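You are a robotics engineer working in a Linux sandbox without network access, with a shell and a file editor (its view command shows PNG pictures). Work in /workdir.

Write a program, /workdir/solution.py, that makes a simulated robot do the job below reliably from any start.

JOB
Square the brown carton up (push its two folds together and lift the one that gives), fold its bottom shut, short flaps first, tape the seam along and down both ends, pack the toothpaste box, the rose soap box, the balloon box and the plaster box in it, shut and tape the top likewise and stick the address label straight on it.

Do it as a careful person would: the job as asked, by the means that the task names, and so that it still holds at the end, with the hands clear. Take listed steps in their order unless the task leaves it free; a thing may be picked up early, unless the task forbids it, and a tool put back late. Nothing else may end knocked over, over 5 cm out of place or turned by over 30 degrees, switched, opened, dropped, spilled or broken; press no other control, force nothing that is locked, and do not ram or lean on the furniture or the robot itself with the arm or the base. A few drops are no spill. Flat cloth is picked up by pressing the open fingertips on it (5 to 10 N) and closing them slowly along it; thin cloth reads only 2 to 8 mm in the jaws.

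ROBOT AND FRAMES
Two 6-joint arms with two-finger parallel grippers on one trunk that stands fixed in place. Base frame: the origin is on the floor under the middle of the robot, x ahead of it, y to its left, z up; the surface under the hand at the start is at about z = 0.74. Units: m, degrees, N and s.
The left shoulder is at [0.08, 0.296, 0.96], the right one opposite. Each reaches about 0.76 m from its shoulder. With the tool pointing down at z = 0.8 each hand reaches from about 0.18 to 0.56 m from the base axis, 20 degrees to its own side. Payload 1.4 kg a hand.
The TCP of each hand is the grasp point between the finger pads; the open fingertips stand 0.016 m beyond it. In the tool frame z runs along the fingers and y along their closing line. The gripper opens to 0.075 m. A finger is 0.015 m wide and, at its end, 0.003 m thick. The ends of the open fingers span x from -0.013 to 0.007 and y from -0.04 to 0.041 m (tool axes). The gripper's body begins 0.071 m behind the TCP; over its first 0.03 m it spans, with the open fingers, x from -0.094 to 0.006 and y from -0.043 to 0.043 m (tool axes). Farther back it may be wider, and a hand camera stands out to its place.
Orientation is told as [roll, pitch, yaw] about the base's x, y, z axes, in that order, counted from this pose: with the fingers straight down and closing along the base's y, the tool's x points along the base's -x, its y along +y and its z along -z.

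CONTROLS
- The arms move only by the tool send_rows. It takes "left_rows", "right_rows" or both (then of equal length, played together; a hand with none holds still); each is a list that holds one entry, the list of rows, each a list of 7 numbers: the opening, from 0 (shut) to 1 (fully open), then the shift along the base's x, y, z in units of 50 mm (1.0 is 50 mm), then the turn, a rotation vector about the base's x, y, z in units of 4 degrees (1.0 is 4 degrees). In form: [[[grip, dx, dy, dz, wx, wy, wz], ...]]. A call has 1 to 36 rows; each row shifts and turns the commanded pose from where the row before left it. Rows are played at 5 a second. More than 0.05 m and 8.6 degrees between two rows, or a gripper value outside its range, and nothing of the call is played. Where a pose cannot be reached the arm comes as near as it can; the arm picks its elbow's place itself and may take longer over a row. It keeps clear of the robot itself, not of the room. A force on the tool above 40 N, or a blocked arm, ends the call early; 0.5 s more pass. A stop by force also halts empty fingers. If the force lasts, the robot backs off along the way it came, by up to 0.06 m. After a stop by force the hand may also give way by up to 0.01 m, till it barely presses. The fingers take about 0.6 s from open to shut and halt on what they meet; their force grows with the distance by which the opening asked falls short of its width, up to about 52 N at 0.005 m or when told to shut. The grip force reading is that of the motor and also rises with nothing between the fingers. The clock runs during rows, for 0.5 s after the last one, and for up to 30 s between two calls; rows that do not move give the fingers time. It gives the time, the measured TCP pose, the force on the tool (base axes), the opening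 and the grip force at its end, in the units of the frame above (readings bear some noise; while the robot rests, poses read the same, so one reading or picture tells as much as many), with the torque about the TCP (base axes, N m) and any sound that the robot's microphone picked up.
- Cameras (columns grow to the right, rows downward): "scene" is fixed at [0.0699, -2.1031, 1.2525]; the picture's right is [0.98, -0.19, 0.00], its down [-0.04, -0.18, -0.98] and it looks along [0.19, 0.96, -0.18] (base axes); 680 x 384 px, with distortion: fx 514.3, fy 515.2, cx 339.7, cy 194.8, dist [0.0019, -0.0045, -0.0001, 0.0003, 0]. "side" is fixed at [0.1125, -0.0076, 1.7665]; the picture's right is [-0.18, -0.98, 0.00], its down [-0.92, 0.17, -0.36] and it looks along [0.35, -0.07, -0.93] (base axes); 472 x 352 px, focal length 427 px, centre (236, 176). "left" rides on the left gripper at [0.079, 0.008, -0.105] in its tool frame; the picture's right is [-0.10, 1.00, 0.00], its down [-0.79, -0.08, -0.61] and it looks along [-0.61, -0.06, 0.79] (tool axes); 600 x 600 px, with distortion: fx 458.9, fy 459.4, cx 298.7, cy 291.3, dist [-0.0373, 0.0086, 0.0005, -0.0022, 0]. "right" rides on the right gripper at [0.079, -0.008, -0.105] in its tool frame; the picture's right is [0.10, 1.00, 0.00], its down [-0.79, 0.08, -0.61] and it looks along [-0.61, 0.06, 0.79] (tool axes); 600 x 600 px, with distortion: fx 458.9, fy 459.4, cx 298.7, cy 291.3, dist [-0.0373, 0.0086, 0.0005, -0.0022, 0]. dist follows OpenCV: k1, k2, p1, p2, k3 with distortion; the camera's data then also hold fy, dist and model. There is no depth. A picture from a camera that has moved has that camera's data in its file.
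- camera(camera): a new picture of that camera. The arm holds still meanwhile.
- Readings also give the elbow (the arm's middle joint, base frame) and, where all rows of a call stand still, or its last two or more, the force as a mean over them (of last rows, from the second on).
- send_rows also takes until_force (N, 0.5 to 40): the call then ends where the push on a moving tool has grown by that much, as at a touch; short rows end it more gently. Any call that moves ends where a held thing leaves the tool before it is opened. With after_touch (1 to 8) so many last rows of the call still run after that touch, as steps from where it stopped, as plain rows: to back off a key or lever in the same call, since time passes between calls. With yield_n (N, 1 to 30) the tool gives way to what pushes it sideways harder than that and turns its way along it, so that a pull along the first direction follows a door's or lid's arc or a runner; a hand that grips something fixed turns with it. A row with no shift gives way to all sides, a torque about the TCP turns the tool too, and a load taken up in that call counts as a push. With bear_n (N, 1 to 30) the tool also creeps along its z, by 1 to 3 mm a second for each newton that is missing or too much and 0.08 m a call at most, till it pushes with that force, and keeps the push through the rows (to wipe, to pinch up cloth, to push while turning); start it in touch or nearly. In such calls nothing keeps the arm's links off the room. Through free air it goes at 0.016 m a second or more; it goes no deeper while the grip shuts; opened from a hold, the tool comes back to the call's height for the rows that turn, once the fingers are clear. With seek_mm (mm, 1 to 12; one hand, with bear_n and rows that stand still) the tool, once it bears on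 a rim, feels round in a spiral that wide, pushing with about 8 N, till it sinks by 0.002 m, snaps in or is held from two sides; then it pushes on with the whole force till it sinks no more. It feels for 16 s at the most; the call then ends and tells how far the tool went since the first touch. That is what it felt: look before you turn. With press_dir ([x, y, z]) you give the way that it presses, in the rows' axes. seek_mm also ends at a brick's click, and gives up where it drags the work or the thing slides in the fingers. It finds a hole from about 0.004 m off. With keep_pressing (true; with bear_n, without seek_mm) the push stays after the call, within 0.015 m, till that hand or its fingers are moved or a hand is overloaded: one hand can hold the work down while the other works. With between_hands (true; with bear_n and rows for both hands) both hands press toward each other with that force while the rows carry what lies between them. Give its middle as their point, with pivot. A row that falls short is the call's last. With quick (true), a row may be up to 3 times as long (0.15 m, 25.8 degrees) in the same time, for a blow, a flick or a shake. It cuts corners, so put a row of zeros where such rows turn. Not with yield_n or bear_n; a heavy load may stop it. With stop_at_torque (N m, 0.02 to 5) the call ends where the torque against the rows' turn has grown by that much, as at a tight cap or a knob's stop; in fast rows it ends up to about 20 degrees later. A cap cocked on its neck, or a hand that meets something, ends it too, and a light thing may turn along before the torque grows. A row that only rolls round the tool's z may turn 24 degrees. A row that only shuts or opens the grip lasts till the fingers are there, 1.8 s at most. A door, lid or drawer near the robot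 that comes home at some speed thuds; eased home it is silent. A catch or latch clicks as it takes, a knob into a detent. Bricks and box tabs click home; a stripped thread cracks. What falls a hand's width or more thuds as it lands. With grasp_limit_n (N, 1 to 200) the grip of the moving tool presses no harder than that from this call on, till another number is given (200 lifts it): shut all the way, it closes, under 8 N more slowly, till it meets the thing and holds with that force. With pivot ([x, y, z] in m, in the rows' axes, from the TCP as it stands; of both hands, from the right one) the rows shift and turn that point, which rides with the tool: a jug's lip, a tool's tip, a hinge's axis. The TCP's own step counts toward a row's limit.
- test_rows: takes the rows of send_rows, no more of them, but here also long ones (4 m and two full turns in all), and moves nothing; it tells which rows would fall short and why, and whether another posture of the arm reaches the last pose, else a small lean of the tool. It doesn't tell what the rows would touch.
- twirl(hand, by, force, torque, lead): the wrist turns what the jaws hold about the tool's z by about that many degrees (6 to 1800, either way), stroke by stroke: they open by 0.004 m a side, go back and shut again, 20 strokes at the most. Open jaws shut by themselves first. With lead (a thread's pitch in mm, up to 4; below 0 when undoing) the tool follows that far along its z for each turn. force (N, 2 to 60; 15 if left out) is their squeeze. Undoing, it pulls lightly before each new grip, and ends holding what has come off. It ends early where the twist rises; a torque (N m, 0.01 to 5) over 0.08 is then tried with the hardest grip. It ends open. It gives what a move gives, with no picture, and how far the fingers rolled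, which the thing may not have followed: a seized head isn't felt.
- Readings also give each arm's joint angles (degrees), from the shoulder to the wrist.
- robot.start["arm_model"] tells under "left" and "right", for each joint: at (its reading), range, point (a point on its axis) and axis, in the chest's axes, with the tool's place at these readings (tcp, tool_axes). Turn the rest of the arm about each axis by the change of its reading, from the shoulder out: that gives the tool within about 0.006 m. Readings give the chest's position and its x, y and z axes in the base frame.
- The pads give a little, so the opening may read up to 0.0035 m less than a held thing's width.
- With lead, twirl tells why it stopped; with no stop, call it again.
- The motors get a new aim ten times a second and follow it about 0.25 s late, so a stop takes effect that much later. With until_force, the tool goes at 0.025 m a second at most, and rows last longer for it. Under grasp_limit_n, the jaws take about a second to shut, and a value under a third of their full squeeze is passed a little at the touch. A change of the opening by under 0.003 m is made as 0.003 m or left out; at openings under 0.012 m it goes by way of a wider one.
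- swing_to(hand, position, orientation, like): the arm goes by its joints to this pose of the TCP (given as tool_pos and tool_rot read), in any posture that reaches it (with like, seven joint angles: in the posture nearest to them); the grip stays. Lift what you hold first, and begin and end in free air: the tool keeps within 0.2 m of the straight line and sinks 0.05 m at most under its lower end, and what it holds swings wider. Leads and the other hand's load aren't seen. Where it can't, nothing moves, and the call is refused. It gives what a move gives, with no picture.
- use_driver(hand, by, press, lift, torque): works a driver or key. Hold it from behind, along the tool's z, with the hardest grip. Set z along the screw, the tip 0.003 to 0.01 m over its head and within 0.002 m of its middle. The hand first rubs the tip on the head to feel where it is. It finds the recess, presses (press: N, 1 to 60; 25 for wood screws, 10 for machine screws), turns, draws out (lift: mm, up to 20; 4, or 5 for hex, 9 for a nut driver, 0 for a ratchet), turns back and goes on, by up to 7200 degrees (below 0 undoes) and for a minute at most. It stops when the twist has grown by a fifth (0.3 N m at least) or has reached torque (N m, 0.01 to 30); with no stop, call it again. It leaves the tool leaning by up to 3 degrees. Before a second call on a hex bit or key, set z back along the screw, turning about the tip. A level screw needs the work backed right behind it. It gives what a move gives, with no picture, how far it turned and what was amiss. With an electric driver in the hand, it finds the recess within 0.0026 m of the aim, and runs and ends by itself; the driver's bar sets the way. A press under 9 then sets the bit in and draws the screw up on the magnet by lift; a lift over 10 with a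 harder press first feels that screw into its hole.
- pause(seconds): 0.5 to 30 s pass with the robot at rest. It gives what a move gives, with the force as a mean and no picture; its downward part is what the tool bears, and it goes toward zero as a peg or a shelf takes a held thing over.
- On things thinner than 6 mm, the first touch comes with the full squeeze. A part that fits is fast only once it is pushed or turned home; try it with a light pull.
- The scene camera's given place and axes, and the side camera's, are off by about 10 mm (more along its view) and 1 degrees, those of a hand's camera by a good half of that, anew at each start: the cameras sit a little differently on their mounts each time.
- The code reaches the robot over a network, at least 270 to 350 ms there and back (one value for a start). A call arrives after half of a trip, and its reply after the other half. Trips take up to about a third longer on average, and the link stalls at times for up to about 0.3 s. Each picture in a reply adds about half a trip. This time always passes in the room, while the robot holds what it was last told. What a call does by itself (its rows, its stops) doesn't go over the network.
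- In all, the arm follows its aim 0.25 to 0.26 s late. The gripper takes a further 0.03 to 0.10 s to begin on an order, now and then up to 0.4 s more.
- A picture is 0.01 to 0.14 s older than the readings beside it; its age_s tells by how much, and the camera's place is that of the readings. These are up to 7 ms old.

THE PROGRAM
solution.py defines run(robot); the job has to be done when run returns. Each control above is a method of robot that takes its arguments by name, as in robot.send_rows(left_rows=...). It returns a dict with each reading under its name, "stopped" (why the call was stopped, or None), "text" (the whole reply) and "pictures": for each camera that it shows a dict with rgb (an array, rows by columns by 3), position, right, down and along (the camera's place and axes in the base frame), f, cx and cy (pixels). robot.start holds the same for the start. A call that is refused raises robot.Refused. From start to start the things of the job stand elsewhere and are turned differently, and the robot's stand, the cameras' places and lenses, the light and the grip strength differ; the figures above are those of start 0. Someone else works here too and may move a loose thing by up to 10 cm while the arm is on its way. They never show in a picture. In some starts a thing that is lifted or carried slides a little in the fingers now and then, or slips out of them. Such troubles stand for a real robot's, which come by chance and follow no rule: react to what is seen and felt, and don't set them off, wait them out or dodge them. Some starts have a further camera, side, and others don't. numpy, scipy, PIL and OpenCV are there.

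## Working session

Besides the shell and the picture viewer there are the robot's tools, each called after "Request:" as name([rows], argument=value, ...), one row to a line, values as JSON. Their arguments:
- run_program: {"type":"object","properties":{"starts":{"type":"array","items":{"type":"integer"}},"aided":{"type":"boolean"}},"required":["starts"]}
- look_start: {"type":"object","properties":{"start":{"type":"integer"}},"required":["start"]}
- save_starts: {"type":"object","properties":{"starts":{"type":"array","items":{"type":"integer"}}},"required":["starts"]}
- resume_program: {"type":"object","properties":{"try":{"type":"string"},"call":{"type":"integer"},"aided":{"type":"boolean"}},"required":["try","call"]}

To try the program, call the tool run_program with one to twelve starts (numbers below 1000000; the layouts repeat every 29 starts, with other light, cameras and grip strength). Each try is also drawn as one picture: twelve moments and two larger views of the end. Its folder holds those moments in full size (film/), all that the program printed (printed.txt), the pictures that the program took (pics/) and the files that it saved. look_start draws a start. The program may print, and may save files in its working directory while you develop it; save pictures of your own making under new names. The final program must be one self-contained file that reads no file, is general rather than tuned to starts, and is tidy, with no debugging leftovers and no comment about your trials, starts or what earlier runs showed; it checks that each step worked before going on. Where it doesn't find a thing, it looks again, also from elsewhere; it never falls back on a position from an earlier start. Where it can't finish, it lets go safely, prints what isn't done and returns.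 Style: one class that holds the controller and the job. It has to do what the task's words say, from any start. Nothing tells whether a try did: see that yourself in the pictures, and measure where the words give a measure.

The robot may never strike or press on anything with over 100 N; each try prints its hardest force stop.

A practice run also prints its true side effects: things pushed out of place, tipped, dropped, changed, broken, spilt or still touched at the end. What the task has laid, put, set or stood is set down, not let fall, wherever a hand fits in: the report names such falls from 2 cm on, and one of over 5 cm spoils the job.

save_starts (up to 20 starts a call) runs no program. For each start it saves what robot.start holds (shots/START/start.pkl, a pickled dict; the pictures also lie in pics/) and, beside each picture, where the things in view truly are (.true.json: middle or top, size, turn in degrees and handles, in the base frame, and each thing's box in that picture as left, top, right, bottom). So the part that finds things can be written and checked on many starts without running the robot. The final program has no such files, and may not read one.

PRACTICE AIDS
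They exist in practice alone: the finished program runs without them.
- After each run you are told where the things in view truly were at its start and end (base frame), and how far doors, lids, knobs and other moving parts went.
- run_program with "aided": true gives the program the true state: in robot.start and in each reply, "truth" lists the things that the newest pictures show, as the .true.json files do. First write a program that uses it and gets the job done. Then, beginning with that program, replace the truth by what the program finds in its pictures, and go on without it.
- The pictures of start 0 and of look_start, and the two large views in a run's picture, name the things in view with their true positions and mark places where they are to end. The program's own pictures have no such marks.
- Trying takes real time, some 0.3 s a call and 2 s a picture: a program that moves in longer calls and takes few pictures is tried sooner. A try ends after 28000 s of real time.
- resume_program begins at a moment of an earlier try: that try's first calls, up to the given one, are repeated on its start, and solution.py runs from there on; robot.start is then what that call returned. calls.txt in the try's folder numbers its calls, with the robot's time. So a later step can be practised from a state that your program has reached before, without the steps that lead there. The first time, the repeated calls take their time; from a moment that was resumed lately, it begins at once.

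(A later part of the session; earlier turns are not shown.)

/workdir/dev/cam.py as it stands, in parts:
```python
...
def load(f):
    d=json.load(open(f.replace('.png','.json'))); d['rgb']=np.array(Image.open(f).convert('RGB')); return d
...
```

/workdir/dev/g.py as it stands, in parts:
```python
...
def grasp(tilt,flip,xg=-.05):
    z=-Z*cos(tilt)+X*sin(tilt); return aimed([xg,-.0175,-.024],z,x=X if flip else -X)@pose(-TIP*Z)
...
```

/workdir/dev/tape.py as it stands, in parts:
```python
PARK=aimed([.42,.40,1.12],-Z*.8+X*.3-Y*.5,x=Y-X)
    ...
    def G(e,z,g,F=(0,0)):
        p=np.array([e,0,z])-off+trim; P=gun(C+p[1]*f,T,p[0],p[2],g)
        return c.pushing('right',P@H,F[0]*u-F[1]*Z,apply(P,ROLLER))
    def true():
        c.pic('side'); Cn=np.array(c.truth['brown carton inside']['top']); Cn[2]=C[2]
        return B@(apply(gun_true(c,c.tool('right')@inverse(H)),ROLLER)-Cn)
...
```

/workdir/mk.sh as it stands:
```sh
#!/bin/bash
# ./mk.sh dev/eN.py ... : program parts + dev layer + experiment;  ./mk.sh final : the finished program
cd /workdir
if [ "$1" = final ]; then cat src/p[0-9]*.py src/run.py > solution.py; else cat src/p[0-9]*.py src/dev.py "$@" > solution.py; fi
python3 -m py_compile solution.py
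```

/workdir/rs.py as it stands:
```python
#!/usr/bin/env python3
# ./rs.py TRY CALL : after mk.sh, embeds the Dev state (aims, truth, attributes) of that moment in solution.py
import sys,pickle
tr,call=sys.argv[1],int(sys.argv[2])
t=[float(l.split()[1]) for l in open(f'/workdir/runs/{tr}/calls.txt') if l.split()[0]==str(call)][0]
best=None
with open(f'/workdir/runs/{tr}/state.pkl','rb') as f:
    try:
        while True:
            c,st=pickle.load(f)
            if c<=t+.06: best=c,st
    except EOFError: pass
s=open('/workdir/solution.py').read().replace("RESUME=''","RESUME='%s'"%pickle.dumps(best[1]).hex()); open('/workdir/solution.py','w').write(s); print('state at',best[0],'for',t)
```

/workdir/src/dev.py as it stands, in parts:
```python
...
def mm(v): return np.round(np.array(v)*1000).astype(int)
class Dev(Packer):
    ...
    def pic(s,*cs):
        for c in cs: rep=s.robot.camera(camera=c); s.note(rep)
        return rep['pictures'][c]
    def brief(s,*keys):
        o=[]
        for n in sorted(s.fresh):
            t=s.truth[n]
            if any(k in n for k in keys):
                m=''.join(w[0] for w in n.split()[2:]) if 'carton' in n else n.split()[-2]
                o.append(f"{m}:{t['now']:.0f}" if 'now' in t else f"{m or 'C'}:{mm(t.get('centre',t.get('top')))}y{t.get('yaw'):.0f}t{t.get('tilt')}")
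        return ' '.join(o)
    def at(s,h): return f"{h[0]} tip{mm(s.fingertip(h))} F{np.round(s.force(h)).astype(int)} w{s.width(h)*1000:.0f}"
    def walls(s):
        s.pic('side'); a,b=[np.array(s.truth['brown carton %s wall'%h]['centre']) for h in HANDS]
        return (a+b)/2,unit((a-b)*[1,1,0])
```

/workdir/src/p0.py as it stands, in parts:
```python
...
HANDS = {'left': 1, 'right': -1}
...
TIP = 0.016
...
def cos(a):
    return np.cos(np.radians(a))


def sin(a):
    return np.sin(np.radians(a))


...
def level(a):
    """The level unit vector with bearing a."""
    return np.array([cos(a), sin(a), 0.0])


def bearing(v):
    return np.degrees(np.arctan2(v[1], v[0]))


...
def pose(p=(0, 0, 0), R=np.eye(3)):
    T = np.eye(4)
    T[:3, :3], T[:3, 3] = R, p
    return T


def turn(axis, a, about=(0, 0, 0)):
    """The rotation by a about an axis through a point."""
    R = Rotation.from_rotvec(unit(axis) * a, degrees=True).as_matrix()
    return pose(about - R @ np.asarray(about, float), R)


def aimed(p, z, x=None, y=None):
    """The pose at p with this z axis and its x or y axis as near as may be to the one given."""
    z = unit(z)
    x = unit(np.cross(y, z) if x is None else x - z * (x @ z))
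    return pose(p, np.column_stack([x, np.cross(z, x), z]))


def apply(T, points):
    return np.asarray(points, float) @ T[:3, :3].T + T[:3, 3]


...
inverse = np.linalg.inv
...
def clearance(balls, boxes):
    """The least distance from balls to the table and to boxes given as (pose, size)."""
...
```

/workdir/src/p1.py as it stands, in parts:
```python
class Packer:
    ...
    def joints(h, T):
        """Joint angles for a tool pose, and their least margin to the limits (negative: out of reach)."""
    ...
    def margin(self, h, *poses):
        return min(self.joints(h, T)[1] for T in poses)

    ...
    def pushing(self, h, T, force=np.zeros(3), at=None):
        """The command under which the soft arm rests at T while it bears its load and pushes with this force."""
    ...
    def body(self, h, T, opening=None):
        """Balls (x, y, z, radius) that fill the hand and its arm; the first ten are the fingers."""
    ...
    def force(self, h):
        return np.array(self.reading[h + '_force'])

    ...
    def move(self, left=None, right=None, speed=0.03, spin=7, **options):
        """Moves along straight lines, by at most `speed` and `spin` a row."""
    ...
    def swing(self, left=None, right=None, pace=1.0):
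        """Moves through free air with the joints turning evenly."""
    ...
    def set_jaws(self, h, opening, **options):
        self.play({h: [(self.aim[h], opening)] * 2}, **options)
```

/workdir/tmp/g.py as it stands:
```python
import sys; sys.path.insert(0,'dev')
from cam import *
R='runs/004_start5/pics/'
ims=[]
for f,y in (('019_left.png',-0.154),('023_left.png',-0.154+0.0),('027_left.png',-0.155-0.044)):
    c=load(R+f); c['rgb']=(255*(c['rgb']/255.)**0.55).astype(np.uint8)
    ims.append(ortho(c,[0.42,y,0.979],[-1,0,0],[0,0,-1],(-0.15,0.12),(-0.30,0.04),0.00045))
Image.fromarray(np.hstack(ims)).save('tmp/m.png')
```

```bash
cd /workdir && cat dev/tape.py dev/q2.py dev/st.py tmp/s10.py dev/off.py; python3 tmp/tab.py | head -40
```

```text
PARK=aimed([.42,.40,1.12],-Z*.8+X*.3-Y*.5,x=Y-X)
def tape(c,C,u):
    H=grasp(0,1); c.load['right']=(4.7,apply(inverse(H),[.02,0,0])); T=bearing(u); f=np.cross(u,Z); B=np.array([u,f,Z])
    off=np.zeros(3); trim=np.zeros(3)
    read=lambda: B@(apply(c.tool('right')@inverse(H),ROLLER)-C)
    def G(e,z,g,F=(0,0)):
        p=np.array([e,0,z])-off+trim; P=gun(C+p[1]*f,T,p[0],p[2],g)
        return c.pushing('right',P@H,F[0]*u-F[1]*Z,apply(P,ROLLER))
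    def true():
        c.pic('side'); Cn=np.array(c.truth['brown carton inside']['top']); Cn[2]=C[2]
        return B@(apply(gun_true(c,c.tool('right')@inverse(H)),ROLLER)-Cn)
    def fix(): off[1]=true()[1]-read()[1]
    def go(tag,*ws,speed=.007):
        c.move(right=[G(*w) for w in ws],speed=speed,spin=5); r=read()+off; trim[1]-=.7*r[1]
        snd=re.findall('heard: (.*)',c.reading['text']); print(tag,mm(r),mm(true()),np.round(c.force('right')).astype(int),*snd,c.brief('inside','back bottom')); return r
    c.swing(right=G(-.19,.04,3),pace=.7); c.move(right=G(-.15,.04,3)); fix()
    go('air',(-.17,.02,3),(-.16,-.05,3),speed=.02)
    r=go('press',(-.1355,-.05,3),(-.1355,-.05,3,(7,0))); off[0]=-.1355-r[0]
    go('up',(-.1355,-.02,3,(7,0)),(-.1355,.005,3,(7,0)))
    go('hover',(-.13,.03,0),(-.112,.028,-3)); fix()
    r=go('land',(-.112,.012,-3),(-.112,.012,-3,(0,8))); off[2]=.012-r[2]
    go('roll',(-.07,.012,-3,(1,9)))
    go('firm',(-.07,.012,-3,(0,15)))
    c.move(left=[hold(c,C,u,-.03,0,0),hold(c,C,u,.02,.03,0),hold(c,C,u,.25,.05,0,50)],speed=.02); c.swing(left=PARK)
    go('roll',(-.035,.012,-20,(1,14))); go('roll',(.0,.012,-40,(1,10))); fix()
    go('roll',(.045,.012,-55,(1,8))); go('roll',(.09,.012,-68,(1,8))); fix()
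    r=go('roll',(.10,.012,-68,(1,8))); off[2]+=.012-r[2]
    go('drop',(.125,.012,-68,(1,7)),(.145,.012,-68,(1,6)))
    go('hang',(.15,-.008,-88)); K=dict(e=.05,lam=50,az=-62,ro=-15)
    c.swing(left=cross_hold(c,C,u,.10,**K)); c.move(left=[cross_hold(c,C,u,.02,**K),cross_hold(c,C,u,0,5,**K),cross_hold(c,C,u,0,25,**K)],speed=.012); print(c.at('left'))
    fix(); go('near',(.143,-.008,-88))
    go('press',(.1355,-.008,-88),(.1355,-.008,-88,(-7,0)))
    go('down',(.1355,-.055,-76,(-7,0)))
    go('off',(.16,-.055,-76))
    c.move(left=[cross_hold(c,C,u,0,0,**K),cross_hold(c,C,u,.10,**K)]); c.swing(left=PARK)
    go('away',(.19,.0,-60),(.19,.10,-45),speed=.03); go('away',(-.3,.15,-20),speed=.03)
def frame(C,T,ph=0): return pose(C)@turn(Z,T-90)@turn(Y,ph)
def palm(h,th,be,gap=0,at=(-.05,.028)):
    out=HANDS[h]*Y; e=X*cos(th)-Z*sin(th)
    return aimed(np.array([at[0],0,at[1]])+out*(.1235+gap),e*cos(be)-out*sin(be),x=-e*sin(be)-out*cos(be))@pose((-.005,0,-TIP))
def turnway(C0,T0,C1,T1,end=90):
    W=[]
    for k,lift in [(0,0),(0,.015)]+[(k,.018) for k in (.1,.2,.35,.5,.65,.8,.9)]+[(1,.008),(1,0)]:
        p=C0+(C1-C0)*k; ph=end*k; p[2]=TABLE+.0885*sin(ph)+.136*cos(ph)+lift; W.append(frame(p,T0+(T1-T0)*k,ph))
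    return W
def topple(c,C,u,C1,T1,th=-25,be=72,F=11):
    W=turnway(C,bearing(u),np.r_[C1,0],T1); extra=0
    def at(K,gap=0,F=0): return {h:(c.pushing(h,K@palm(h,th,be,gap),-HANDS[h]*F*K[:3,1]+(F>0)*.5*Z),.7) for h in HANDS}
    def many(L): return {h:[a[h] for a in L] for h in HANDS}
    def rep(t,*cs): c.pic('side',*cs); print(t,c.at('left'),c.at('right'),c.truth['brown carton right wall'].get('axis'),c.brief('inside','right wall','top flap'))
    c.swing(**at(pose(.10*Z)@W[0],.05)); c.move(**at(W[0],.03)); c.move(**many([at(W[0]),at(W[0],0,F)]),speed=.006); rep('squeeze')
    for i in range(2):
        got=(c.force('left')-c.force('right'))@u/2
        if abs(got-F)<2.5: break
        extra-=(F-got)/1500; c.move(**at(W[0],extra,F),speed=.004); rep('more')
    c.move(**many([at(K,extra,F) for K in W[1:6]]),speed=.015,spin=5); rep('half','scene')
    c.move(**many([at(K,extra,F) for K in W[6:-1]]),speed=.015,spin=5); rep('end','scene')
    c.move(**at(W[-1],extra,F),speed=.004); rep('down')
    c.move(**many([at(W[-1],extra),at(W[-1],.025)]),speed=.008); c.move(**at(pose(.1*Z)@W[-1],.06)); rep('off','scene')
def putgun(c,G):
    H=grasp(0,1); up=lambda z: c.pushing('right',pose(z*Z)@G@H)
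    c.swing(right=up(.2),pace=.7); c.move(right=up(.03),speed=.02); c.move(right=up(.0),speed=.006); print(c.at('right'))
    c.load['right']=(0,np.zeros(3)); c.move(right=up(0)); c.set_jaws('right',.7); c.move(right=up(.1)); c.pic('side'); print(c.brief('gun'))
def square(c,robot,top=141):
    c.pic('side')
    t=c.truth['brown carton inside']; u=hv(t['yaw']+180); v=np.cross(u,ez)
    O=np.array(t['top'])+0.045*v; O[2]=0.74
    P=lambda U,V,Z: O+U*u+V*v+Z*ez
    yaw=t['yaw']+90
    def tip(h,p,R,F=0,D=0):
        a,b=loaded(h,p-0.016*R[:,2],R,F*u*(1 if h=='right' else -1)-D*ez,p); return a,b,0
    def zt(h): p,R=c.pose(h); return (p+0.016*R[:,2])[2]-0.74
    RL=lambda r: about(v,-r)@rot(0,-15,yaw); RR=lambda r: about(v,r)@rot(0,-15,yaw)
    rl,rr=20,2
    c.swing(left=tip('left',P(0.135,-0.01,0.10),RL(rl)),right=tip('right',P(-0.305,-0.01,0.10),RR(rr)))
    c.go(left=tip('left',P(0.135,-0.01,0.015),RL(rl)),right=tip('right',P(-0.305,-0.01,0.015),RR(rr)))
    c.go(left=tip('left',P(0.135,-0.01,-0.01),RL(rl)),until_force=5,v=0.003); zl=zt('left')
    c.go(right=tip('right',P(-0.305,-0.01,-0.01),RR(rr)),until_force=5,v=0.003); zr=zt('right'); print(zl,zr)
    c.go(left=tip('left',P(0.126,-0.01,zl),RL(rl),0,0),right=tip('right',P(-0.296,-0.01,zr),RR(rr),0,0),v=0.01)
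    def fold(th,sh,F,D=0):
        r=np.radians(th); a=np.interp(th,[0,85,108],[12,18,42]); d=np.interp(th,[0,45,108,150],[.008,.015,.015,.004])
        return tip('right',P(-0.123-0.17*np.cos(r)-.0035*np.sin(r)-sh-d*np.sin(np.radians(a)),-0.01,zr+.002+0.17*np.sin(r)-d*np.cos(np.radians(a))),RR(14-a),F,D)
    for F in (8,18):
        c.go(left=tip('left',P(0.123,-0.01,zl),RL(rl),F,4),right=tip('right',P(-0.293,-0.01,zr),RR(rr),F,0),v=0.008,w=3,tag=f'F{F}')
    for th,F in ((6,18),(12,16),(20,13),(30,9),(45,6),(60,4),(72,3)):
        c.go(left=tip('left',P(0.123,-0.01,zl),RL(rl),F,3),right=fold(th,0,F,F*np.sin(np.radians(th))*.4),v=0.008,w=3,tag=f'th{th}'); c.tr('right wall','inside')
    lean=lambda th,sh,roll: tip('left',P(0.126-sh-.03/np.tan(np.radians(th)),-0.01,zl+.03),RL(roll),2)
    c.go(left=lean(72,0,rl),v=.005); c.tr('right wall','inside')
    for th,sh,roll in ((75,.05,22),(85,.1,32),(95,.13,40),(108,.14,48)):
        c.go(left=lean(th,sh,roll),right=fold(th,sh,2,1),v=0.008,w=3,tag=f'th{th}'); c.tr('right wall','inside')
    c.pic('side')
    c.go(left=[tip('left',P(0.05,-0.01,zl+0.07),RL(48)),tip('left',P(0.16,-0.01,0.15),RL(20))]); c.tr('right wall','inside')
    for th in (120,132,top):
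        c.go(right=fold(th,sh,0,2),v=0.008,w=3,tag=f'th{th}'); c.tr('right wall','inside')
    c.pic('side')
    c.go(right=[fold(th,sh,0) for th in (120,100,80)],v=0.01); c.tr('right wall','inside')
    c.go(right=tip('right',P(-0.3,-0.01,0.23),RR(0))); c.pic('side'); c.tr('right wall','inside')
SG={'left':1,'right':-1}
def squeeze(h,C,u,th,be,gap,F=0,lift=0):
    """hand pose with the open tips on the end wall; C = point between the hands"""
    f=np.cross(u,ez); t=np.radians(th); b=np.radians(be); e=f*np.cos(t)-ez*np.sin(t); out=u*SG[h]
    z=e*np.cos(b)-out*np.sin(b); R=frame(z,x=-e*np.sin(b)-out*np.cos(b)); p=C+out*(.1235+gap)+.005*R[:,0]*-1
    return (*loaded(h,p-0.016*z,R,-out*F+ez*lift,p),.72)
def both(f): return {h:f(h) for h in SG}
def turn(c,C0,u0,C1,u1,far,low,off=(.02,.025),F=13):
    """quarter turn: the near face comes up. C0, C1: wall centre before and after; far, low: extent of the carton"""
    f0=np.cross(u0,ez); f1=np.cross(u1,ez)
    def way(th,b0,b1):
        out=[]
        for k,lift in [(0,0),(0,.015)]+[(k,.02) for k in (.1,.2,.35,.5,.65,.8,.9)]+[(1,.008),(1,0)]:
            u=unit(u0+(u1-u0)*k); f=np.cross(u,ez); co,si=np.cos(k*np.pi/2),np.sin(k*np.pi/2)
            p=C0+(C1-C0)*k; p[2]=.74+far*si+low*co+lift
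            out.append((p-off[0]*(f*co-ez*si)+off[1]*(ez*co+f*si),u,th+90*k,b0+(b1-b0)*k))
        return out
    m,th,b0,b1=max((min(ik(h,*squeeze(h,*w,g,f)[:2])[1] for h in SG for w,g,f in [(w,0,F) for w in W]+[(W[0],.025,0),(W[-1],.02,0)])-.05*(b0+b1),th,b0,b1) for th in range(8,33,4) for b0 in (35,50) for b1 in (35,50) for W in [way(th,b0,b1)])
    print('turn',m+.05*(b0+b1),th,b0,b1); W=way(th,b0,b1)
    c.swing(**both(lambda h: squeeze(h,W[0][0]+.08*ez,*W[0][1:],.04)))
    c.go(**both(lambda h: squeeze(h,*W[0],.025)))
    c.go(**both(lambda h: [squeeze(h,*W[0],0),squeeze(h,*W[0],0,F)]),v=.008); c.tr('right wall','left wall')
    c.go(**both(lambda h: [squeeze(h,*w,0,F,.5) for w in W[1:6]]),v=.015,w=5); c.pic('side'); c.tr('right wall','left wall','inside')
    c.go(**both(lambda h: [squeeze(h,*w,0,F,.5) for w in W[6:-1]]),v=.015,w=5); c.pic('side'); c.tr('right wall','left wall','inside')
    c.go(**both(lambda h: squeeze(h,*W[-1],0,F)),v=.004); c.tr('right wall','left wall','inside')
    c.go(**both(lambda h: [squeeze(h,*W[-1],0),squeeze(h,*W[-1],.02)]),v=.008)
    c.go(**both(lambda h: squeeze(h,W[-1][0]+.08*ez,u1,th+65,b1,.06))); c.pic('side'); c.tr('carton')
exec(''.join(open(f).read() for f in ('src/p0.py','src/p1.py','dev/g.py','dev/off.py','dev/q2.py')))
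c=Packer(FakeRobot); CHEST=(pose([.05,0,.8]),(.2,.8,.18))
for x,y,T in ((.459,-.121,106),(.48,-.12,97),(.48,-.06,97),(.48,-.12,85)):
  for be in (60,66,72):
    o=[]
    for th in (-45,-35,-25,-15):
        W=turnway(np.array([x,y,.876]),T,np.array([.47,y,0]),85)
        P={h:[W[0]@palm(h,th,be,.03)]+[K@palm(h,th,be) for K in W]+[W[-1]@palm(h,th,be,.025)] for h in HANDS}
        o.append(f"th{th} dn{cos(be)*sin(th+90):.2f} m{c.margin('left',*P['left']):.0f},{c.margin('right',*P['right']):.0f} cl{min(clearance(c.body(h,T_,.7)[:-4],[CHEST]) for h in HANDS for T_ in P[h])*1000:.0f}")
    print(x,y,T,be,' | '.join(o))
import pickle,glob
class FakeRobot: start=pickle.load(open('/workdir/shots/3/start.pkl','rb'))
GUNB=np.array([[.044,.0105,0,.057],[.1415,-.0505,.015,.016],[.1415,-.0505,-.015,.016],[.105,-.03,0,.03]]+[[x,-.0175,0,.022] for x in (-.14,-.11,-.08,-.05,-.02)])
 0 C 0.457  0.021  -89 [0.228, 0.158] 0.828 G 0.468 -0.483  -14 L 0.596  0.236  -59 T 0.342  0.232  -73 S 0.446  0.235 -101 B 0.357  0.373 -102 P 0.464 -0.362  -76 4 [0.0002, 0.0, 0.96]
 1 C 0.472  0.099  -81 [0.228, 0.158] 0.828 G       none         L 0.617  0.338  -95 T 0.383  0.313   67 S 0.494  0.371  114 B 0.538  0.529  -38 P 0.380 -0.240  -81 4 [0.0001, 0.0001, 0.9601]
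 2 C 0.466  0.114  -91 [0.228, 0.158] 0.828 G       none         L 0.713  0.321  -80 T 0.421  0.342   71 S 0.598  0.325  151 B 0.571  0.468   32 P 0.428 -0.280 -104 4 [0.0, 0.0, 0.9599]
 3 C 0.405 -0.005  -90 [0.228, 0.158] 0.828 G 0.484 -0.441   10 L 0.535  0.240  -90 T 0.310  0.191  104 S 0.419  0.245  168 B 0.351  0.367  138 P 0.335 -0.370  -93 4 [-0.0002, -0.0, 0.9601]
 4 C 0.354  0.019  -64 [0.228, 0.158] 0.828 G       none         L 0.483  0.313  -83 T 0.337  0.421  -96 S 0.345  0.218    1 B 0.452  0.486  155 P 0.321 -0.291 -101 4 [-0.0001, -0.0002, 0.96]
 5 C 0.362  0.165 -103 [0.228, 0.158] 0.828 G 0.431 -0.262   -3 L 0.523  0.413  -62 T 0.286  0.405  -92 S 0.376  0.393  177 B 0.361  0.525  101 P 0.300 -0.200  -98 4 [0.0001, 0.0, 0.96]
 6 C 0.405  0.145  -90 [0.228, 0.158] 0.828 G       none         L 0.535  0.390  -90 T 0.296  0.422   78 S 0.410  0.345  -93 B 0.415  0.499   -8 P 0.335 -0.220  -93 4 [-0.0001, 0.0001, 0.9601]
 7 C 0.458  0.107 -113 [0.228, 0.158] 0.828 G       none         L 0.465  0.331  -98 T 0.356  0.324 -120 S 0.399  0.479  108 B 0.550  0.483  -98 P 0.330 -0.270  -87 4 [-0.0002, 0.0001, 0.9599]
 8 C 0.400  0.011  -82 [0.228, 0.158] 0.828 G 0.550 -0.422   10 L 0.648  0.271  -83 T 0.446  0.279  -99 S 0.543  0.250 -103 B 0.565  0.457  -58 P 0.425 -0.320  -87 4 [-0.0001, -0.0002, 0.9601]
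 9 C 0.391  0.033  -76 [0.228, 0.158] 0.828 G       none         L 0.603  0.273  -94 T 0.382  0.448   45 S 0.476  0.243 -157 B 0.502  0.429  176 P 0.443 -0.361  -83 4 [0.0001, 0.0002, 0.9601]
10 C 0.438  0.144  -85 [0.228, 0.158] 0.828 G       none         L 0.651  0.356  -95 T 0.410  0.369  103 S 0.519  0.344  -51 B 0.436  0.506  -56 P 0.471 -0.193  -78 4 [0.0001, 0.0001, 0.9601]
11 C 0.428  0.143  -72 [0.228, 0.158] 0.828 G       none         L 0.694  0.359 -114 T 0.441  0.538 -126 S 0.527  0.372  -98 B 0.685  0.500   23 P 0.529 -0.199 -103 4 [-0.0, 0.0001, 0.9599]
12 C 0.439  0.001  -73 [0.228, 0.158] 0.828 G       none         L 0.586  0.280 -104 T 0.404  0.384  -63 S 0.416  0.255  -99 B 0.322  0.194  -31 P 0.380 -0.291  -79 4 [0.0, 0.0, 0.9599]
13 C 0.378 -0.037  -73 [0.228, 0.158] 0.828 G       none         L 0.605  0.196 -119 T 0.369  0.267    5 S 0.380  0.180 -104 B 0.411  0.372   79 P 0.323 -0.380  -73 4 [0.0001, -0.0001, 0.9599]
14 C 0.401  0.120  -95 [0.228, 0.158] 0.828 G       none         L 0.490  0.421  -97 T 0.283  0.354  -90 S 0.363  0.302 -176 B 0.361  0.451   78 P 0.328 -0.231  -86 4 [0.0001, 0.0001, 0.9601]
15 C 0.392  0.087  -92 [0.228, 0.158] 0.828 G       none         L 0.577  0.325  -71 T 0.370  0.298  -88 S 0.462  0.295  -83 B 0.615  0.505 -173 P 0.400 -0.263  -94 4 [-0.0001, 0.0, 0.96]
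16 C 0.419 -0.064  -78 [0.228, 0.158] 0.828 G       none         L 0.498  0.211  -77 T 0.290  0.231 -101 S 0.281  0.093 -126 B 0.396  0.215    3 P 0.312 -0.293  -99 4 [0.0, -0.0002, 0.9599]
17 C 0.413 -0.020 -106 [0.228, 0.158] 0.828 G       none         L 0.526  0.276  -82 T 0.317  0.279 -104 S 0.414  0.171   90 B 0.426  0.287  -98 P 0.377 -0.353 -103 4 [-0.0001, 0.0, 0.96]
18 C 0.483  0.112 -111 [0.228, 0.158] 0.828 G       none         L 0.623  0.345  -94 T 0.377  0.254 -104 S 0.471  0.326  -89 B 0.426  0.517 -173 P 0.366 -0.268  -85 4 [0.0, 0.0001, 0.9602]
19 C 0.427 -0.018  -70 [0.228, 0.158] 0.828 G       none         L 0.651  0.255 -116 T 0.395  0.281   82 S 0.488  0.216  -89 B 0.496  0.380   58 P 0.404 -0.343  -90 4 [-0.0001, -0.0, 0.96]
20 C 0.477  0.078  -96 [0.228, 0.158] 0.828 G       none         L 0.555  0.299  -56 T 0.453  0.426  -92 S 0.356  0.263  -94 B 0.352  0.421  -65 P 0.323 -0.295 -102 4 [0.0, -0.0002, 0.96]
21 C 0.416  0.146  -87 [0.228, 0.158] 0.828 G       none         L 0.520  0.413 -124 T 0.317  0.370  -83 S 0.399  0.378  -96 B 0.403  0.576 -132 P 0.342 -0.210  -98 4 [-0.0001, 0.0001, 0.9601]
22 C 0.455 -0.005  -90 [0.228, 0.158] 0.828 G       none         L 0.585  0.240  -90 T 0.582  0.357  169 S 0.357  0.295   70 B 0.464  0.255  122 P 0.385 -0.370  -93 4 [-0.0001, -0.0001, 0.96]
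23 C 0.474  0.136  -95 [0.228, 0.158] 0.828 G       none         L 0.643  0.371  -83 T 0.374  0.433  -86 S 0.498  0.342  143 B 0.504  0.460 -116 P 0.394 -0.240  -64 4 [-0.0, -0.0001, 0.96]
24 C 0.457 -0.038  -70 [0.228, 0.158] 0.828 G       none         L 0.600  0.203  -58 T 0.392  0.373 -101 S 0.427  0.182  -45 B 0.504  0.385   14 P 0.389 -0.332  -61 4 [-0.0002, -0.0001, 0.9599]
25 C 0.405  0.145  -90 [0.228, 0.158] 0.828 G 0.484 -0.291   10 L 0.535  0.390  -90 T 0.327  0.349  -66 S 0.440  0.387  163 B 0.442  0.481   78 P 0.335 -0.220  -93 4 [0.0, 0.0001, 0.9598]
26 C 0.476 -0.012  -97 [0.228, 0.158] 0.828 G       none         L 0.585  0.240  -90 T 0.380  0.240  -87 S 0.459  0.203   80 B 0.520  0.356   16 P 0.385 -0.370  -93 4 [-0.0, 0.0, 0.9601]
27 C 0.457  0.014  -87 [0.228, 0.158] 0.828 G       none         L 0.644  0.261  -73 T 0.413  0.241  -98 S 0.487  0.258   96 B 0.518  0.399  -23 P 0.422 -0.319  -76 4 [-0.0, -0.0, 0.9601]
28 C 0.475  0.177  -87 [0.228, 0.158] 0.828 G       none         L 0.674  0.392 -124 T 0.421  0.396  -83 S 0.528  0.432   -9 B 0.438  0.533 -107 P 0.424 -0.157  -97 4 [-0.0, 0.0, 0.96]
29 C 0.457  0.021  -89 [0.228, 0.158] 0.828 G       none         L 0.596  0.235  -59 T 0.342  0.232  -73 S 0.446  0.234 -101 B 0.358  0.373 -102 P 0.464 -0.362  -76 4 [-0.0, -0.0001, 0.9599]
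30 C 0.472  0.099  -81 [0.228, 0.158] 0.828 G       none         L 0.617  0.338  -95 T 0.383  0.313   67 S 0.494  0.371  114 B 0.538  0.529  -38 P 0.380 -0.240  -81 4 [-0.0001, 0.0001, 0.9599]
31 C 0.466  0.114  -91 [0.228, 0.158] 0.828 G       none         L 0.713  0.321  -80 T 0.421  0.342   71 S 0.598  0.325  151 B 0.571  0.468   32 P 0.428 -0.280 -104 4 [-0.0, 0.0001, 0.9601]
```

View /workdir/start0/pics/000_side.png

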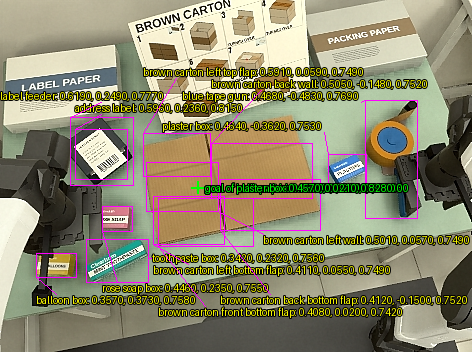

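View /workdir/start0/pics/000_scene.png

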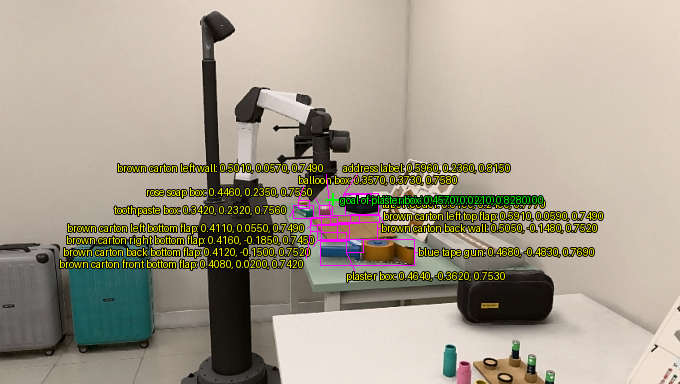

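```bash
cd /workdir
cat > dev/flip.py <<'E'
def frame(C,T,ph=0): return pose(C)@turn(Z,T-90)@turn(Y,ph)
def flipway(C,T,C1,T1,sg=1):
    W=[]; C1=np.r_[C1[:2],.7925]
    for k,ph in [(0,0)]+[(k,ph) for k,ph in zip(np.linspace(0,1,13),np.linspace(0,180,13))]+[(1,180)]:
        p=C+(C1-C)*k; p[2]=np.interp(ph,[0,30,90,150,180],[.90,.93,.925,.89,.85]); W.append(frame(p,T+(T1-T)*k,sg*ph))
    W[0][2,3]=C[2]; W[-1][2,3]=C1[2]
    return W
def crank(K,ro,gap=0,tilt=0):
    T=K@aimed([0,.1235+gap,-.008],-Y,x=X)@turn(Z,ro)@pose(-TIP*Z)
    return turn(np.cross(Z,T[:3,2]),tilt,apply(T,TIP*Z)+.03*Z)@T
def pivot(K,be,dn,ro,gap=0):
    u=K[:3,1]; f=np.cross(u,Z); z=(f*cos(be)+u*sin(be))*cos(dn)-Z*sin(dn)
    return aimed(apply(K,[0,-.1235-gap,-.008]),z,x=-f)@turn(Z,ro)@pose(-TIP*Z)
def putgun(c,G):
    H=grasp(0,1); up=lambda z: c.pushing('right',pose(z*Z)@G@H)
    c.swing(right=up(.2),pace=.7); c.move(right=up(.03),speed=.02); c.move(right=up(.0),speed=.006); print(c.at('right'))
    c.load['right']=(0,np.zeros(3)); c.move(right=up(0)); c.set_jaws('right',.7); c.move(right=up(.1)); c.pic('side'); print(c.brief('gun'))
E
cat > tmp/s11.py <<'E'
exec(''.join(open(f).read() for f in ('src/p0.py','src/p1.py','dev/g.py','dev/off.py','dev/flip.py')))
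c=Packer(FakeRobot)
for x,y,T,x1,y1,T1 in ((.459,-.121,106,.48,-.12,90),(.48,-.12,97,.48,-.12,90),(.48,-.12,97,.48,-.12,97),(.48,-.06,97,.48,-.06,97),(.48,-.06,97,.48,-.1,90)):
  print(x,y,T,x1,y1,T1)
  for sg,ro in ((1,0),(1,-15),(1,15),(-1,180),(-1,165),(-1,195)):
    W=flipway(np.array([x,y,.876]),T,np.array([x1,y1]),T1,sg)
    P=[crank(W[0],ro,.02)]+[crank(K,ro) for K in W[:-1]]+[crank(W[-1],ro,0,12),crank(W[-1],ro,.02,12)]
    Q=np.array([c.joints('left',p)[0] for p in P])
    print('  L',sg,ro,'m%.0f'%c.margin('left',*P),Q.min(0).round()[3:],Q.max(0).round()[3:],'cl %.0f'%(1000*min(clearance(c.body('left',p,.9),[]) for p in P)))
  res=[]
  for be in range(35,75,5):
    for dn in (0,6,12):
      for ro in range(-180,180,15):
        P=[pivot(W[0],be,dn,ro,.02)]+[pivot(K,be,dn,ro) for K in W[::2]]+[pivot(W[-1],be,dn,ro,.02)]
        m=c.margin('right',*P)
        if m<-3: continue
        B=c.body('right',pivot(W[-1],be,dn,ro),0); b=apply(inverse(W[-1]),B[:,:3]); side=(-b[:,1]-B[:,3]-.1235)[4:-5].min()
        res.append((min(m,1000*side/2,1000*clearance(B[2:],[])),m,be,dn,ro,side*1000,1000*clearance(B[2:],[])))
  for r in sorted(res)[::-1][:4]: print('  R',np.round(r))
E
python3 tmp/s11.py
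```

```text
0.459 -0.121 106 0.48 -0.12 90
  L 1 0 m-18 [-106.   14.  -90.] [-14.  43.  90.] cl 10
  L 1 -15 m-16 [-104.   14.  -75.] [-15.  43. 105.] cl -1
  L 1 15 m-20 [-108.   14. -105.] [-14.  43.  75.] cl 16
  L -1 180 m-12 [ -91.   17. -130.] [-38.  34.  90.] cl 10
  L -1 165 m-5 [ -93.   17. -115.] [-37.  34. 105.] cl 16
  L -1 195 m-28 [ -90.   17. -146.] [-38.  34.  75.] cl -1
  R [11. 11. 50. 12.  0. 24. 33.]
  R [11. 11. 50. 12. 15. 22. 24.]
  R [ 11.  11.  50.  12. -15.  21.  32.]
  R [10. 10. 60. 12. 15. 29. 20.]
0.48 -0.12 97 0.48 -0.12 90
  L 1 0 m-6 [-94.  14. -90.] [-14.  27.  90.] cl 10
  L 1 -15 m-3 [-91.  14. -75.] [-15.  27. 105.] cl -1
  L 1 15 m-7 [ -95.   14. -105.] [-14.  27.  75.] cl 16
  L -1 180 m-12 [ -87.   17. -130.] [-38.  22.  90.] cl 10
  L -1 165 m3 [ -85.   17. -115.] [-37.  22. 105.] cl 16
  L -1 195 m-28 [ -88.   17. -146.] [-38.  22.  75.] cl -1
  R [13. 13. 55. 12.  0. 26. 33.]
  R [12. 12. 55. 12. 15. 28. 22.]
  R [12. 16. 50. 12.  0. 24. 33.]
  R [ 11.  13.  55.  12. -15.  23.  34.]
0.48 -0.12 97 0.48 -0.12 97
  L 1 0 m-6 [-94.  22. -90.] [-40.  27.  90.] cl 10
  L 1 -15 m-3 [-91.  22. -75.] [-42.  27. 105.] cl -1
  L 1 15 m-7 [ -95.   22. -105.] [-40.  27.  75.] cl 16
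  L -1 180 m-5 [ -93.   19. -116.] [-63.  29.  90.] cl 10
  L -1 165 m-3 [ -91.   19. -100.] [-61.  29. 105.] cl 16
  L -1 195 m-13 [ -94.   19. -131.] [-64.  28.  75.] cl -1
  R [13. 13. 55. 12.  0. 26. 33.]
  R [12. 12. 55. 12. 15. 28. 22.]
  R [12. 16. 50. 12.  0. 24. 33.]
  R [12. 12. 50.  6.  0. 26. 22.]
0.48 -0.06 97 0.48 -0.06 97
  L 1 0 m-8 [-96.  14. -90.] [-23.  18.  90.] cl 10
  L 1 -15 m-6 [-94.  14. -75.] [-24.  18. 105.] cl -1
  L 1 15 m-9 [ -97.   14. -105.] [-23.  18.  75.] cl 16
  L -1 180 m-12 [ -96.   11. -130.] [-47.  21.  90.] cl 10
  L -1 165 m-6 [ -94.   11. -115.] [-46.  21. 105.] cl 16
  L -1 195 m-28 [ -98.   11. -146.] [-48.  20.  75.] cl -1
  R [14. 14. 60. 12. 15. 29. 20.]
  R [14. 18. 55. 12. 15. 28. 22.]
  R [14. 15. 55.  6.  0. 28. 22.]
  R [13. 15. 60. 12.  0. 26. 32.]
0.48 -0.06 97 0.48 -0.1 90
  L 1 0 m-8 [-96.  11. -90.] [-6. 17. 90.] cl 10
  L 1 -15 m-6 [-94.  12. -75.] [ -7.  17. 105.] cl -1
  L 1 15 m-9 [ -97.   12. -105.] [-7. 17. 75.] cl 16
  L -1 180 m-19 [ -88.   11. -137.] [-30.  18.  90.] cl 10
  L -1 165 m-4 [ -86.   11. -122.] [-29.  18. 105.] cl 16
  L -1 195 m-35 [ -89.   11. -153.] [-30.  18.  75.] cl -1
  R [14. 14. 60. 12. 15. 29. 20.]
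  R [14. 18. 55. 12. 15. 28. 22.]
  R [13. 15. 60. 12.  0. 26. 32.]
  R [13. 18. 55. 12.  0. 26. 33.]
```

```bash
cd /workdir && cat > dev/flip.py <<'E'
def frame(C,T,ph=0,tilt=0): return pose(C)@turn(Z,T-90)@turn(X,tilt)@turn(Y,ph)
def flipway(C,T,C1,T1,sg=1,tilt=7):
    C1=np.r_[C1[:2],.7925]; W=[(C,T,0,0),(C+.02*Z,T,0,0)]
    for k in np.linspace(0,1,13):
        p=C+(C1-C)*k; p[2]=np.interp(180*k,[0,30,90,150,180],[.915,.94,.935,.90,.86]); W.append((p,T+(T1-T)*k,sg*180*k,tilt))
    return W+[(C1+.025*Z,T1,sg*180,0),(C1,T1,sg*180,0)]
def crank(w,ro,gap=0,tilt=7):
    K=frame(*w); T=K@aimed([0,.1235+gap,-.008],-Y,x=X)@turn(Z,ro)@pose(-TIP*Z)
    return turn(level(w[1]-90),tilt-w[3],apply(T,TIP*Z)+.03*Z)@T
def pivot(w,be,dn,ro,gap=0):
    K=frame(*w); u=level(w[1]); f=np.cross(u,Z); z=(f*cos(be)+u*sin(be))*cos(dn)-Z*sin(dn)
    return aimed(apply(K,[0,-.1235-gap,-.008]),z,x=-f)@turn(Z,ro)@pose(-TIP*Z)
def flip(c,C,u,C1,T1,sg=1,ro=0,be=50,dn=10,F=15):
    W=flipway(C,bearing(u),C1,T1,sg); extra=0
    def at(w,gap=0,F=0,up=0):
        n=frame(*w)[:3,1]; U=pose(up*Z)
        return dict(left=(c.pushing('left',U@crank(w,ro,gap),-F*n+(F>0)*.5*Z),.9),right=(c.pushing('right',U@pivot(w,be,dn,0,gap),F*n+(F>0)*.5*Z),0))
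    def many(L): return {h:[a[h] for a in L] for h in HANDS}
    def rep(t,*cs): c.pic('side',*cs); print(t,c.at('left'),c.at('right'),np.round(c.reading['left_wrist_torque'],2),c.truth['brown carton right wall'].get('axis'),c.brief('inside','right wall'))
    c.swing(**at(W[0],.05,0,.12)); c.move(**at(W[0],.03)); c.move(**many([at(W[0]),at(W[0],0,F)]),speed=.006); rep('squeeze','scene')
    for i in range(2):
        got=(c.force('left')-c.force('right'))@u/2
        if abs(got-F)<2.5: break
        extra-=(F-got)/1500; c.move(**at(W[0],extra,F),speed=.004); rep('more')
    c.move(**many([at(K,extra,F) for K in W[1:3]]),speed=.01,spin=5); rep('up','scene')
    for a,b in ((3,6),(6,9),(9,12),(12,15)):
        c.move(**many([at(K,extra,F) for K in W[a:b]]),speed=.015,spin=6); rep('ph%.0f'%W[b-1][2],'scene')
    c.move(**at(W[-2],extra,F),speed=.01); rep('low')
    c.move(**at(W[-1],extra,F),speed=.004); rep('down')
    c.move(**many([at(W[-1],extra),at(W[-1],.025)]),speed=.008); c.move(**at(W[-1],.06,0,.15)); rep('off','scene'); print(c.brief('carton'))
def putgun(c,G):
    H=grasp(0,1); up=lambda z: c.pushing('right',pose(z*Z)@G@H)
    c.swing(right=up(.2),pace=.7); c.move(right=up(.03),speed=.02); c.move(right=up(.0),speed=.006); print(c.at('right'))
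    c.load['right']=(0,np.zeros(3)); c.move(right=up(0)); c.set_jaws('right',.7); c.move(right=up(.1)); c.pic('side'); print(c.brief('gun'))
E
cat > tmp/s11.py <<'E'
exec(''.join(open(f).read() for f in ('src/p0.py','src/p1.py','dev/g.py','dev/off.py','dev/flip.py')))
c=Packer(FakeRobot)
for x,y,T,x1,y1,T1 in ((.459,-.121,106,.48,-.12,95),(.48,-.12,97,.48,-.12,90),(.48,-.12,97,.48,-.12,97),(.48,-.06,97,.48,-.06,97)):
  print(x,y,T,x1,y1,T1)
  for sg,ro in ((1,0),(1,-15),(1,15),(-1,180),(-1,165),(-1,150)):
    W=flipway(np.array([x,y,.876]),T,np.array([x1,y1]),T1,sg)
    P=[crank(W[0],ro,.02)]+[crank(K,ro) for K in W]+[crank(W[-1],ro,.02)]
    Q=np.array([c.joints('left',p)[0] for p in P])
    print('  L',sg,ro,'m%.0f'%c.margin('left',*P),Q.min(0).round()[3:],Q.max(0).round()[3:],'cl %.0f'%(1000*min(clearance(c.body('left',p,.9),[]) for p in P)),'R %.0f'%c.margin('right',*[pivot(w,50,10,0) for w in W]))
E
python3 tmp/s11.py
```

```text
0.459 -0.121 106 0.48 -0.12 95
  L 1 0 m-0 [-88.  18. -98.] [-41.  44.  71.] cl 5 R 10
  L 1 -15 m3 [-85.  18. -83.] [-42.  44.  86.] cl -9 R 10
  L 1 15 m-2 [ -90.   18. -113.] [-41.  43.  56.] cl 11 R 10
  L -1 180 m10 [ -75.   22. -108.] [-42.  35.  80.] cl 5 R 10
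  L -1 165 m14 [-74.  22. -93.] [-41.  35.  95.] cl 11 R 10
  L -1 150 m8 [-76.  22. -78.] [-40.  35. 110.] cl 13 R 10
0.48 -0.12 97 0.48 -0.12 90
  L 1 0 m11 [ -69.   13. -106.] [-29.  28.  64.] cl 5 R 17
  L 1 -15 m11 [-67.  13. -91.] [-29.  28.  79.] cl -9 R 17
  L 1 15 m-3 [ -71.   13. -121.] [-29.  27.  50.] cl 11 R 17
  L -1 180 m1 [ -63.   15. -117.] [-29.  23.  73.] cl 5 R 17
  L -1 165 m14 [ -61.   16. -101.] [-28.  23.  88.] cl 11 R 17
  L -1 150 m14 [-59.  16. -86.] [-27.  23. 103.] cl 13 R 17
0.48 -0.12 97 0.48 -0.12 97
  L 1 0 m12 [ -69.   20. -106.] [-38.  28.  73.] cl 5 R 16
  L 1 -15 m18 [-67.  20. -91.] [-37.  28.  88.] cl -9 R 16
  L 1 15 m-3 [ -71.   20. -121.] [-39.  28.  58.] cl 11 R 16
  L -1 180 m9 [ -79.   20. -106.] [-34.  28.  73.] cl 5 R 17
  L -1 165 m10 [-78.  20. -91.] [-34.  28.  88.] cl 11 R 17
  L -1 150 m13 [-75.  20. -76.] [-34.  28. 103.] cl 13 R 17
0.48 -0.06 97 0.48 -0.06 97
  L 1 0 m1 [ -62.   13. -117.] [-30.  19.  64.] cl 5 R 24
  L 1 -15 m11 [ -60.   13. -101.] [-29.  19.  79.] cl -9 R 24
  L 1 15 m-14 [ -64.   13. -132.] [-31.  19.  50.] cl 11 R 24
  L -1 180 m1 [ -73.   13. -117.] [-25.  19.  64.] cl 5 R 24
  L -1 165 m11 [ -72.   13. -101.] [-25.  19.  79.] cl 11 R 24
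  L -1 150 m11 [-69.  13. -86.] [-25.  19.  94.] cl 13 R 24
```

```bash
cd /workdir && sed -i 's/-\.008\]/-.018]/g' dev/flip.py && cat > dev/e30.py <<'E'
def run(robot):
    c=Dev(robot); c.swing(left=PARK); putgun(c,pose([.44,-.47,.769])@turn(Z,82))
    C,u=c.walls(); print(mm(C),bearing(u))
    flip(c,C,u,np.array([.48,-.12]),95,1,-10)
E
./mk.sh dev/g.py dev/t.py dev/tape.py dev/flip.py dev/e30.py && ./rs.py 053_start3 157
```

```text
state at 297.8 for 298.7
```

Request:
resume_program(try="053_start3", call=157, aided=true)

```text
start 3: the program ran to its end; ended at 355 s after 37 calls; force stops 0; side effects: none; picture: runs/054_start3/film.png
truly, at the start (base frame, m): toothpaste box middle [0.31, 0.191, 0.756], turned 104.0 degrees; brown carton inside top [0.405, -0.005, 0.828], turned -90.0 degrees; rose soap box middle [0.419, 0.245, 0.755], turned 168.0 degrees; balloon box middle [0.351, 0.367, 0.758], turned 138.0 degrees; plaster box middle [0.335, -0.37, 0.753], turned -93.0 degrees; address label middle [0.535, 0.24, 0.815], turned -90.0 degrees; blue tape gun middle [0.484, -0.441, 0.769], turned 10.0 degrees; brown carton right bottom flap middle [0.36, -0.21, 0.745], turned to -0.0 degrees (shut 90.0, open 0.0); brown carton back bottom flap middle [0.356, -0.175, 0.752], turned to 0.0 degrees (shut 90.0, open 0.0); brown carton right wall middle [0.45, -0.21, 0.745], turned to 2.0 degrees (shut 90.0, open 0.0); brown carton back wall middle [0.45, -0.175, 0.752], turned to 178.0 degrees (shut 90.0, open 0.0); brown carton right top flap middle [0.54, -0.21, 0.745], turned to -0.0 degrees (shut 90.0, open 0.0); brown carton back top flap middle [0.544, -0.175, 0.752], turned to 0.0 degrees (shut 90.0, open 0.0)
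truly, at the end (base frame, m): brown carton middle [0.562, -0.114, 0.792], turned -86.0 degrees; toothpaste box middle [0.31, 0.191, 0.756], turned 104.0 degrees; brown carton inside top [0.475, -0.12, 0.748], turned -86.0 degrees; rose soap box middle [0.419, 0.245, 0.755], turned 168.0 degrees; balloon box middle [0.351, 0.367, 0.758], turned 138.0 degrees; plaster box middle [0.335, -0.37, 0.753], turned -93.0 degrees; address label middle [0.535, 0.24, 0.815], turned -90.0 degrees; brown carton right top flap middle [0.483, -0.239, 0.882], turned to 0.0 degrees (shut 90.0, open 0.0); brown carton left top flap middle [0.467, 0.003, 0.882], turned to 1.5 degrees (shut 90.0, open 0.0); brown carton left wall middle [0.467, 0.004, 0.792], turned to 92.0 degrees (shut 90.0, open 0.0); brown carton right wall middle [0.483, -0.239, 0.792], turned to 92.0 degrees (shut 90.0, open 0.0); brown carton back top flap middle [0.388, -0.12, 0.886], turned to 0.7 degrees (shut 90.0, open 0.0); brown carton front top flap middle [0.562, -0.114, 0.886], turned to -0.3 degrees (shut 90.0, open 0.0); blue tape gun middle [0.446, -0.458, 0.769], turned 79.0 degrees; brown carton left bottom flap middle [0.468, -0.039, 0.746], turned to 89.9 degrees (shut 90.0, open 0.0); brown carton right bottom flap middle [0.482, -0.196, 0.746], turned to 89.9 degrees (shut 90.0, open 0.0)
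truly, parts that move: brown carton right bottom flap turns from 90 (shut) to 0 (open) degrees: -0 at the start, -0 to 90 on the way, 89.9 at the end; brown carton back bottom flap turns from 90 (shut) to 0 (open) degrees: 0 at the start, 0 to 90.3 on the way, 90.2 at the end; brown carton right wall turns from 90 (shut) to 0 (open) degrees: 2 at the start, 2 to 92 on the way, 92 at the end; brown carton back wall turns from 90 (shut) to 0 (open) degrees: 178 at the start, 88 to 178 on the way, 88 at the end; brown carton right top flap turns from 90 (shut) to 0 (open) degrees: -0 at the start, -0 to -0 on the way, 0 at the end; brown carton back top flap turns from 90 (shut) to 0 (open) degrees: 0 at the start, 0 to 0.7 on the way, 0.7 at the end; brown carton front bottom flap turns from 90 (shut) to 0 (open) degrees: 90.3 at the start, 90.2 to 90.3 on the way, 90.2 at the end; brown carton left bottom flap turns from 90 (shut) to 0 (open) degrees: 90 at the start, 89.9 to 90 on the way, 89.9 at the end
r tip[ 453 -512  752] F[0 0 4] w22
tape:[ 446 -458  769]y79t0
[ 458 -118  876] 106.4293014515334
squeeze l tip[423   1 877] F[-2 13  1] w68 r tip[ 489 -234  859] F[  3 -13   0] w0 [-0.47 -0.1   0.09] [0.02, -0.06, 1.0] i:[ 460 -120  928]y-75tNone rw:92
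up l tip[421   2 915] F[-2 14 -1] w68 r tip[ 488 -231  882] F[  5 -14  -4] w0 [ 0.03 -0.05  0.02] [0.08, -0.11, 0.99] i:[ 461 -120  957]y-75tNone rw:92
ph45 l tip[419  -3 940] F[-5 17 -1] w68 r tip[ 479 -237  911] F[  6 -18  -4] w0 [ 0.09 -0.07 -0.1 ] [0.75, 0.1, 0.65] i:[ 492 -114  963]y-78tNone rw:92
ph90 l tip[424  -4 952] F[-5 18  2] w68 r tip[ 473 -241  920] F[  5 -16  -4] w0 [ 0.12  0.05 -0.12] [0.98, 0.19, -0.06] i:[ 506 -111  932]y-79tNone rw:92
ph135 l tip[443  -4 939] F[-5 18  1] w68 r tip[ 479 -242  906] F[  2 -18  -1] w0 [ 0.08 -0.01  0.  ] [0.66, 0.19, -0.73] i:[ 498 -112  878]y-82tNone rw:92
ph180 l tip[469  -3 893] F[-1 17  0] w68 r tip[ 489 -242  866] F[  1 -17   0] w0 [ 0.33  0.   -0.1 ] [-0.07, 0.11, -0.99] i:[ 470 -116  819]y-87tNone rw:92
low l tip[466   3 846] F[-2 16  4] w68 r tip[ 487 -238  832] F[  0 -16  -2] w0 [-0.6  -0.03  0.06] [-0.04, 0.07, -1.0] i:[ 469 -114  779]y-87tNone rw:92
   >> 350s the left wrist leant on something, up to 31 N
   >> 350s hardest press of base, trunk or arm so far: 31 N
down l tip[468   2 827] F[-6 16  6] w68 r tip[ 489 -239  810] F[  1 -14   1] w0 [ 0.15 -0.11 -0.11] [0.0, 0.08, -1.0] i:[ 474 -113  760]y-86tNone rw:92
   STOP 352s stopped in row 4 (left hand): the arm was blocked (hand on something outside); the commanded pose is now the m
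   >> 352s the left wrist leant on something, up to 37 N
   >> 352s hardest press of base, trunk or arm so far: 31 N
   >> 354s hardest press of base, trunk or arm so far: 31 N
off l tip[462  66 958] F[ 0 -1 -1] w68 r tip[ 495 -301  960] F[0 0 0] w0 [-0.01 -0.04  0.09] [0.0, 0.0, -1.0] i:[ 475 -120  748]y-86tNone rw:92
C:[ 562 -114  792]y-86t90 btf:1 ftf:-0 i:[ 475 -120  748]y-86tNone lbf:90 ltf:2 lw:92 rbf:90 rtf:0 rw:92
```

```bash
cd /workdir
ls runs/054_start3/pics | tail -22 | tr '\n' ' '; tail -8 runs/054_start3/calls.txt; python3 - <<'E'
import json,glob
for t in json.load(open(glob.glob('/workdir/shots/3/pics/*side*.true.json')[0])):
    if 'carton' not in t['name']: print({k:v for k,v in t.items() if k!='box'})
E
```

```text
220_scene.json 220_scene.png 222_side.json 222_side.png 223_scene.json 223_scene.png 225_side.json 225_side.png 226_scene.json 226_scene.png 228_side.json 228_side.png 229_scene.json 229_scene.png 231_side.json 231_side.png 233_side.json 233_side.png 236_side.json 236_side.png 237_scene.json 237_scene.png 187 347.5 s send_rows
188 347.8 s camera
189 350.2 s send_rows
190 350.6 s camera
191 352.1 s send_rows
192 354.2 s send_rows
193 354.5 s camera
194 355.0 s cameraTraceback (most recent call last):
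  File "<stdin>", line 3, in <module>
TypeError: string indices must be integers, not 'str'
```

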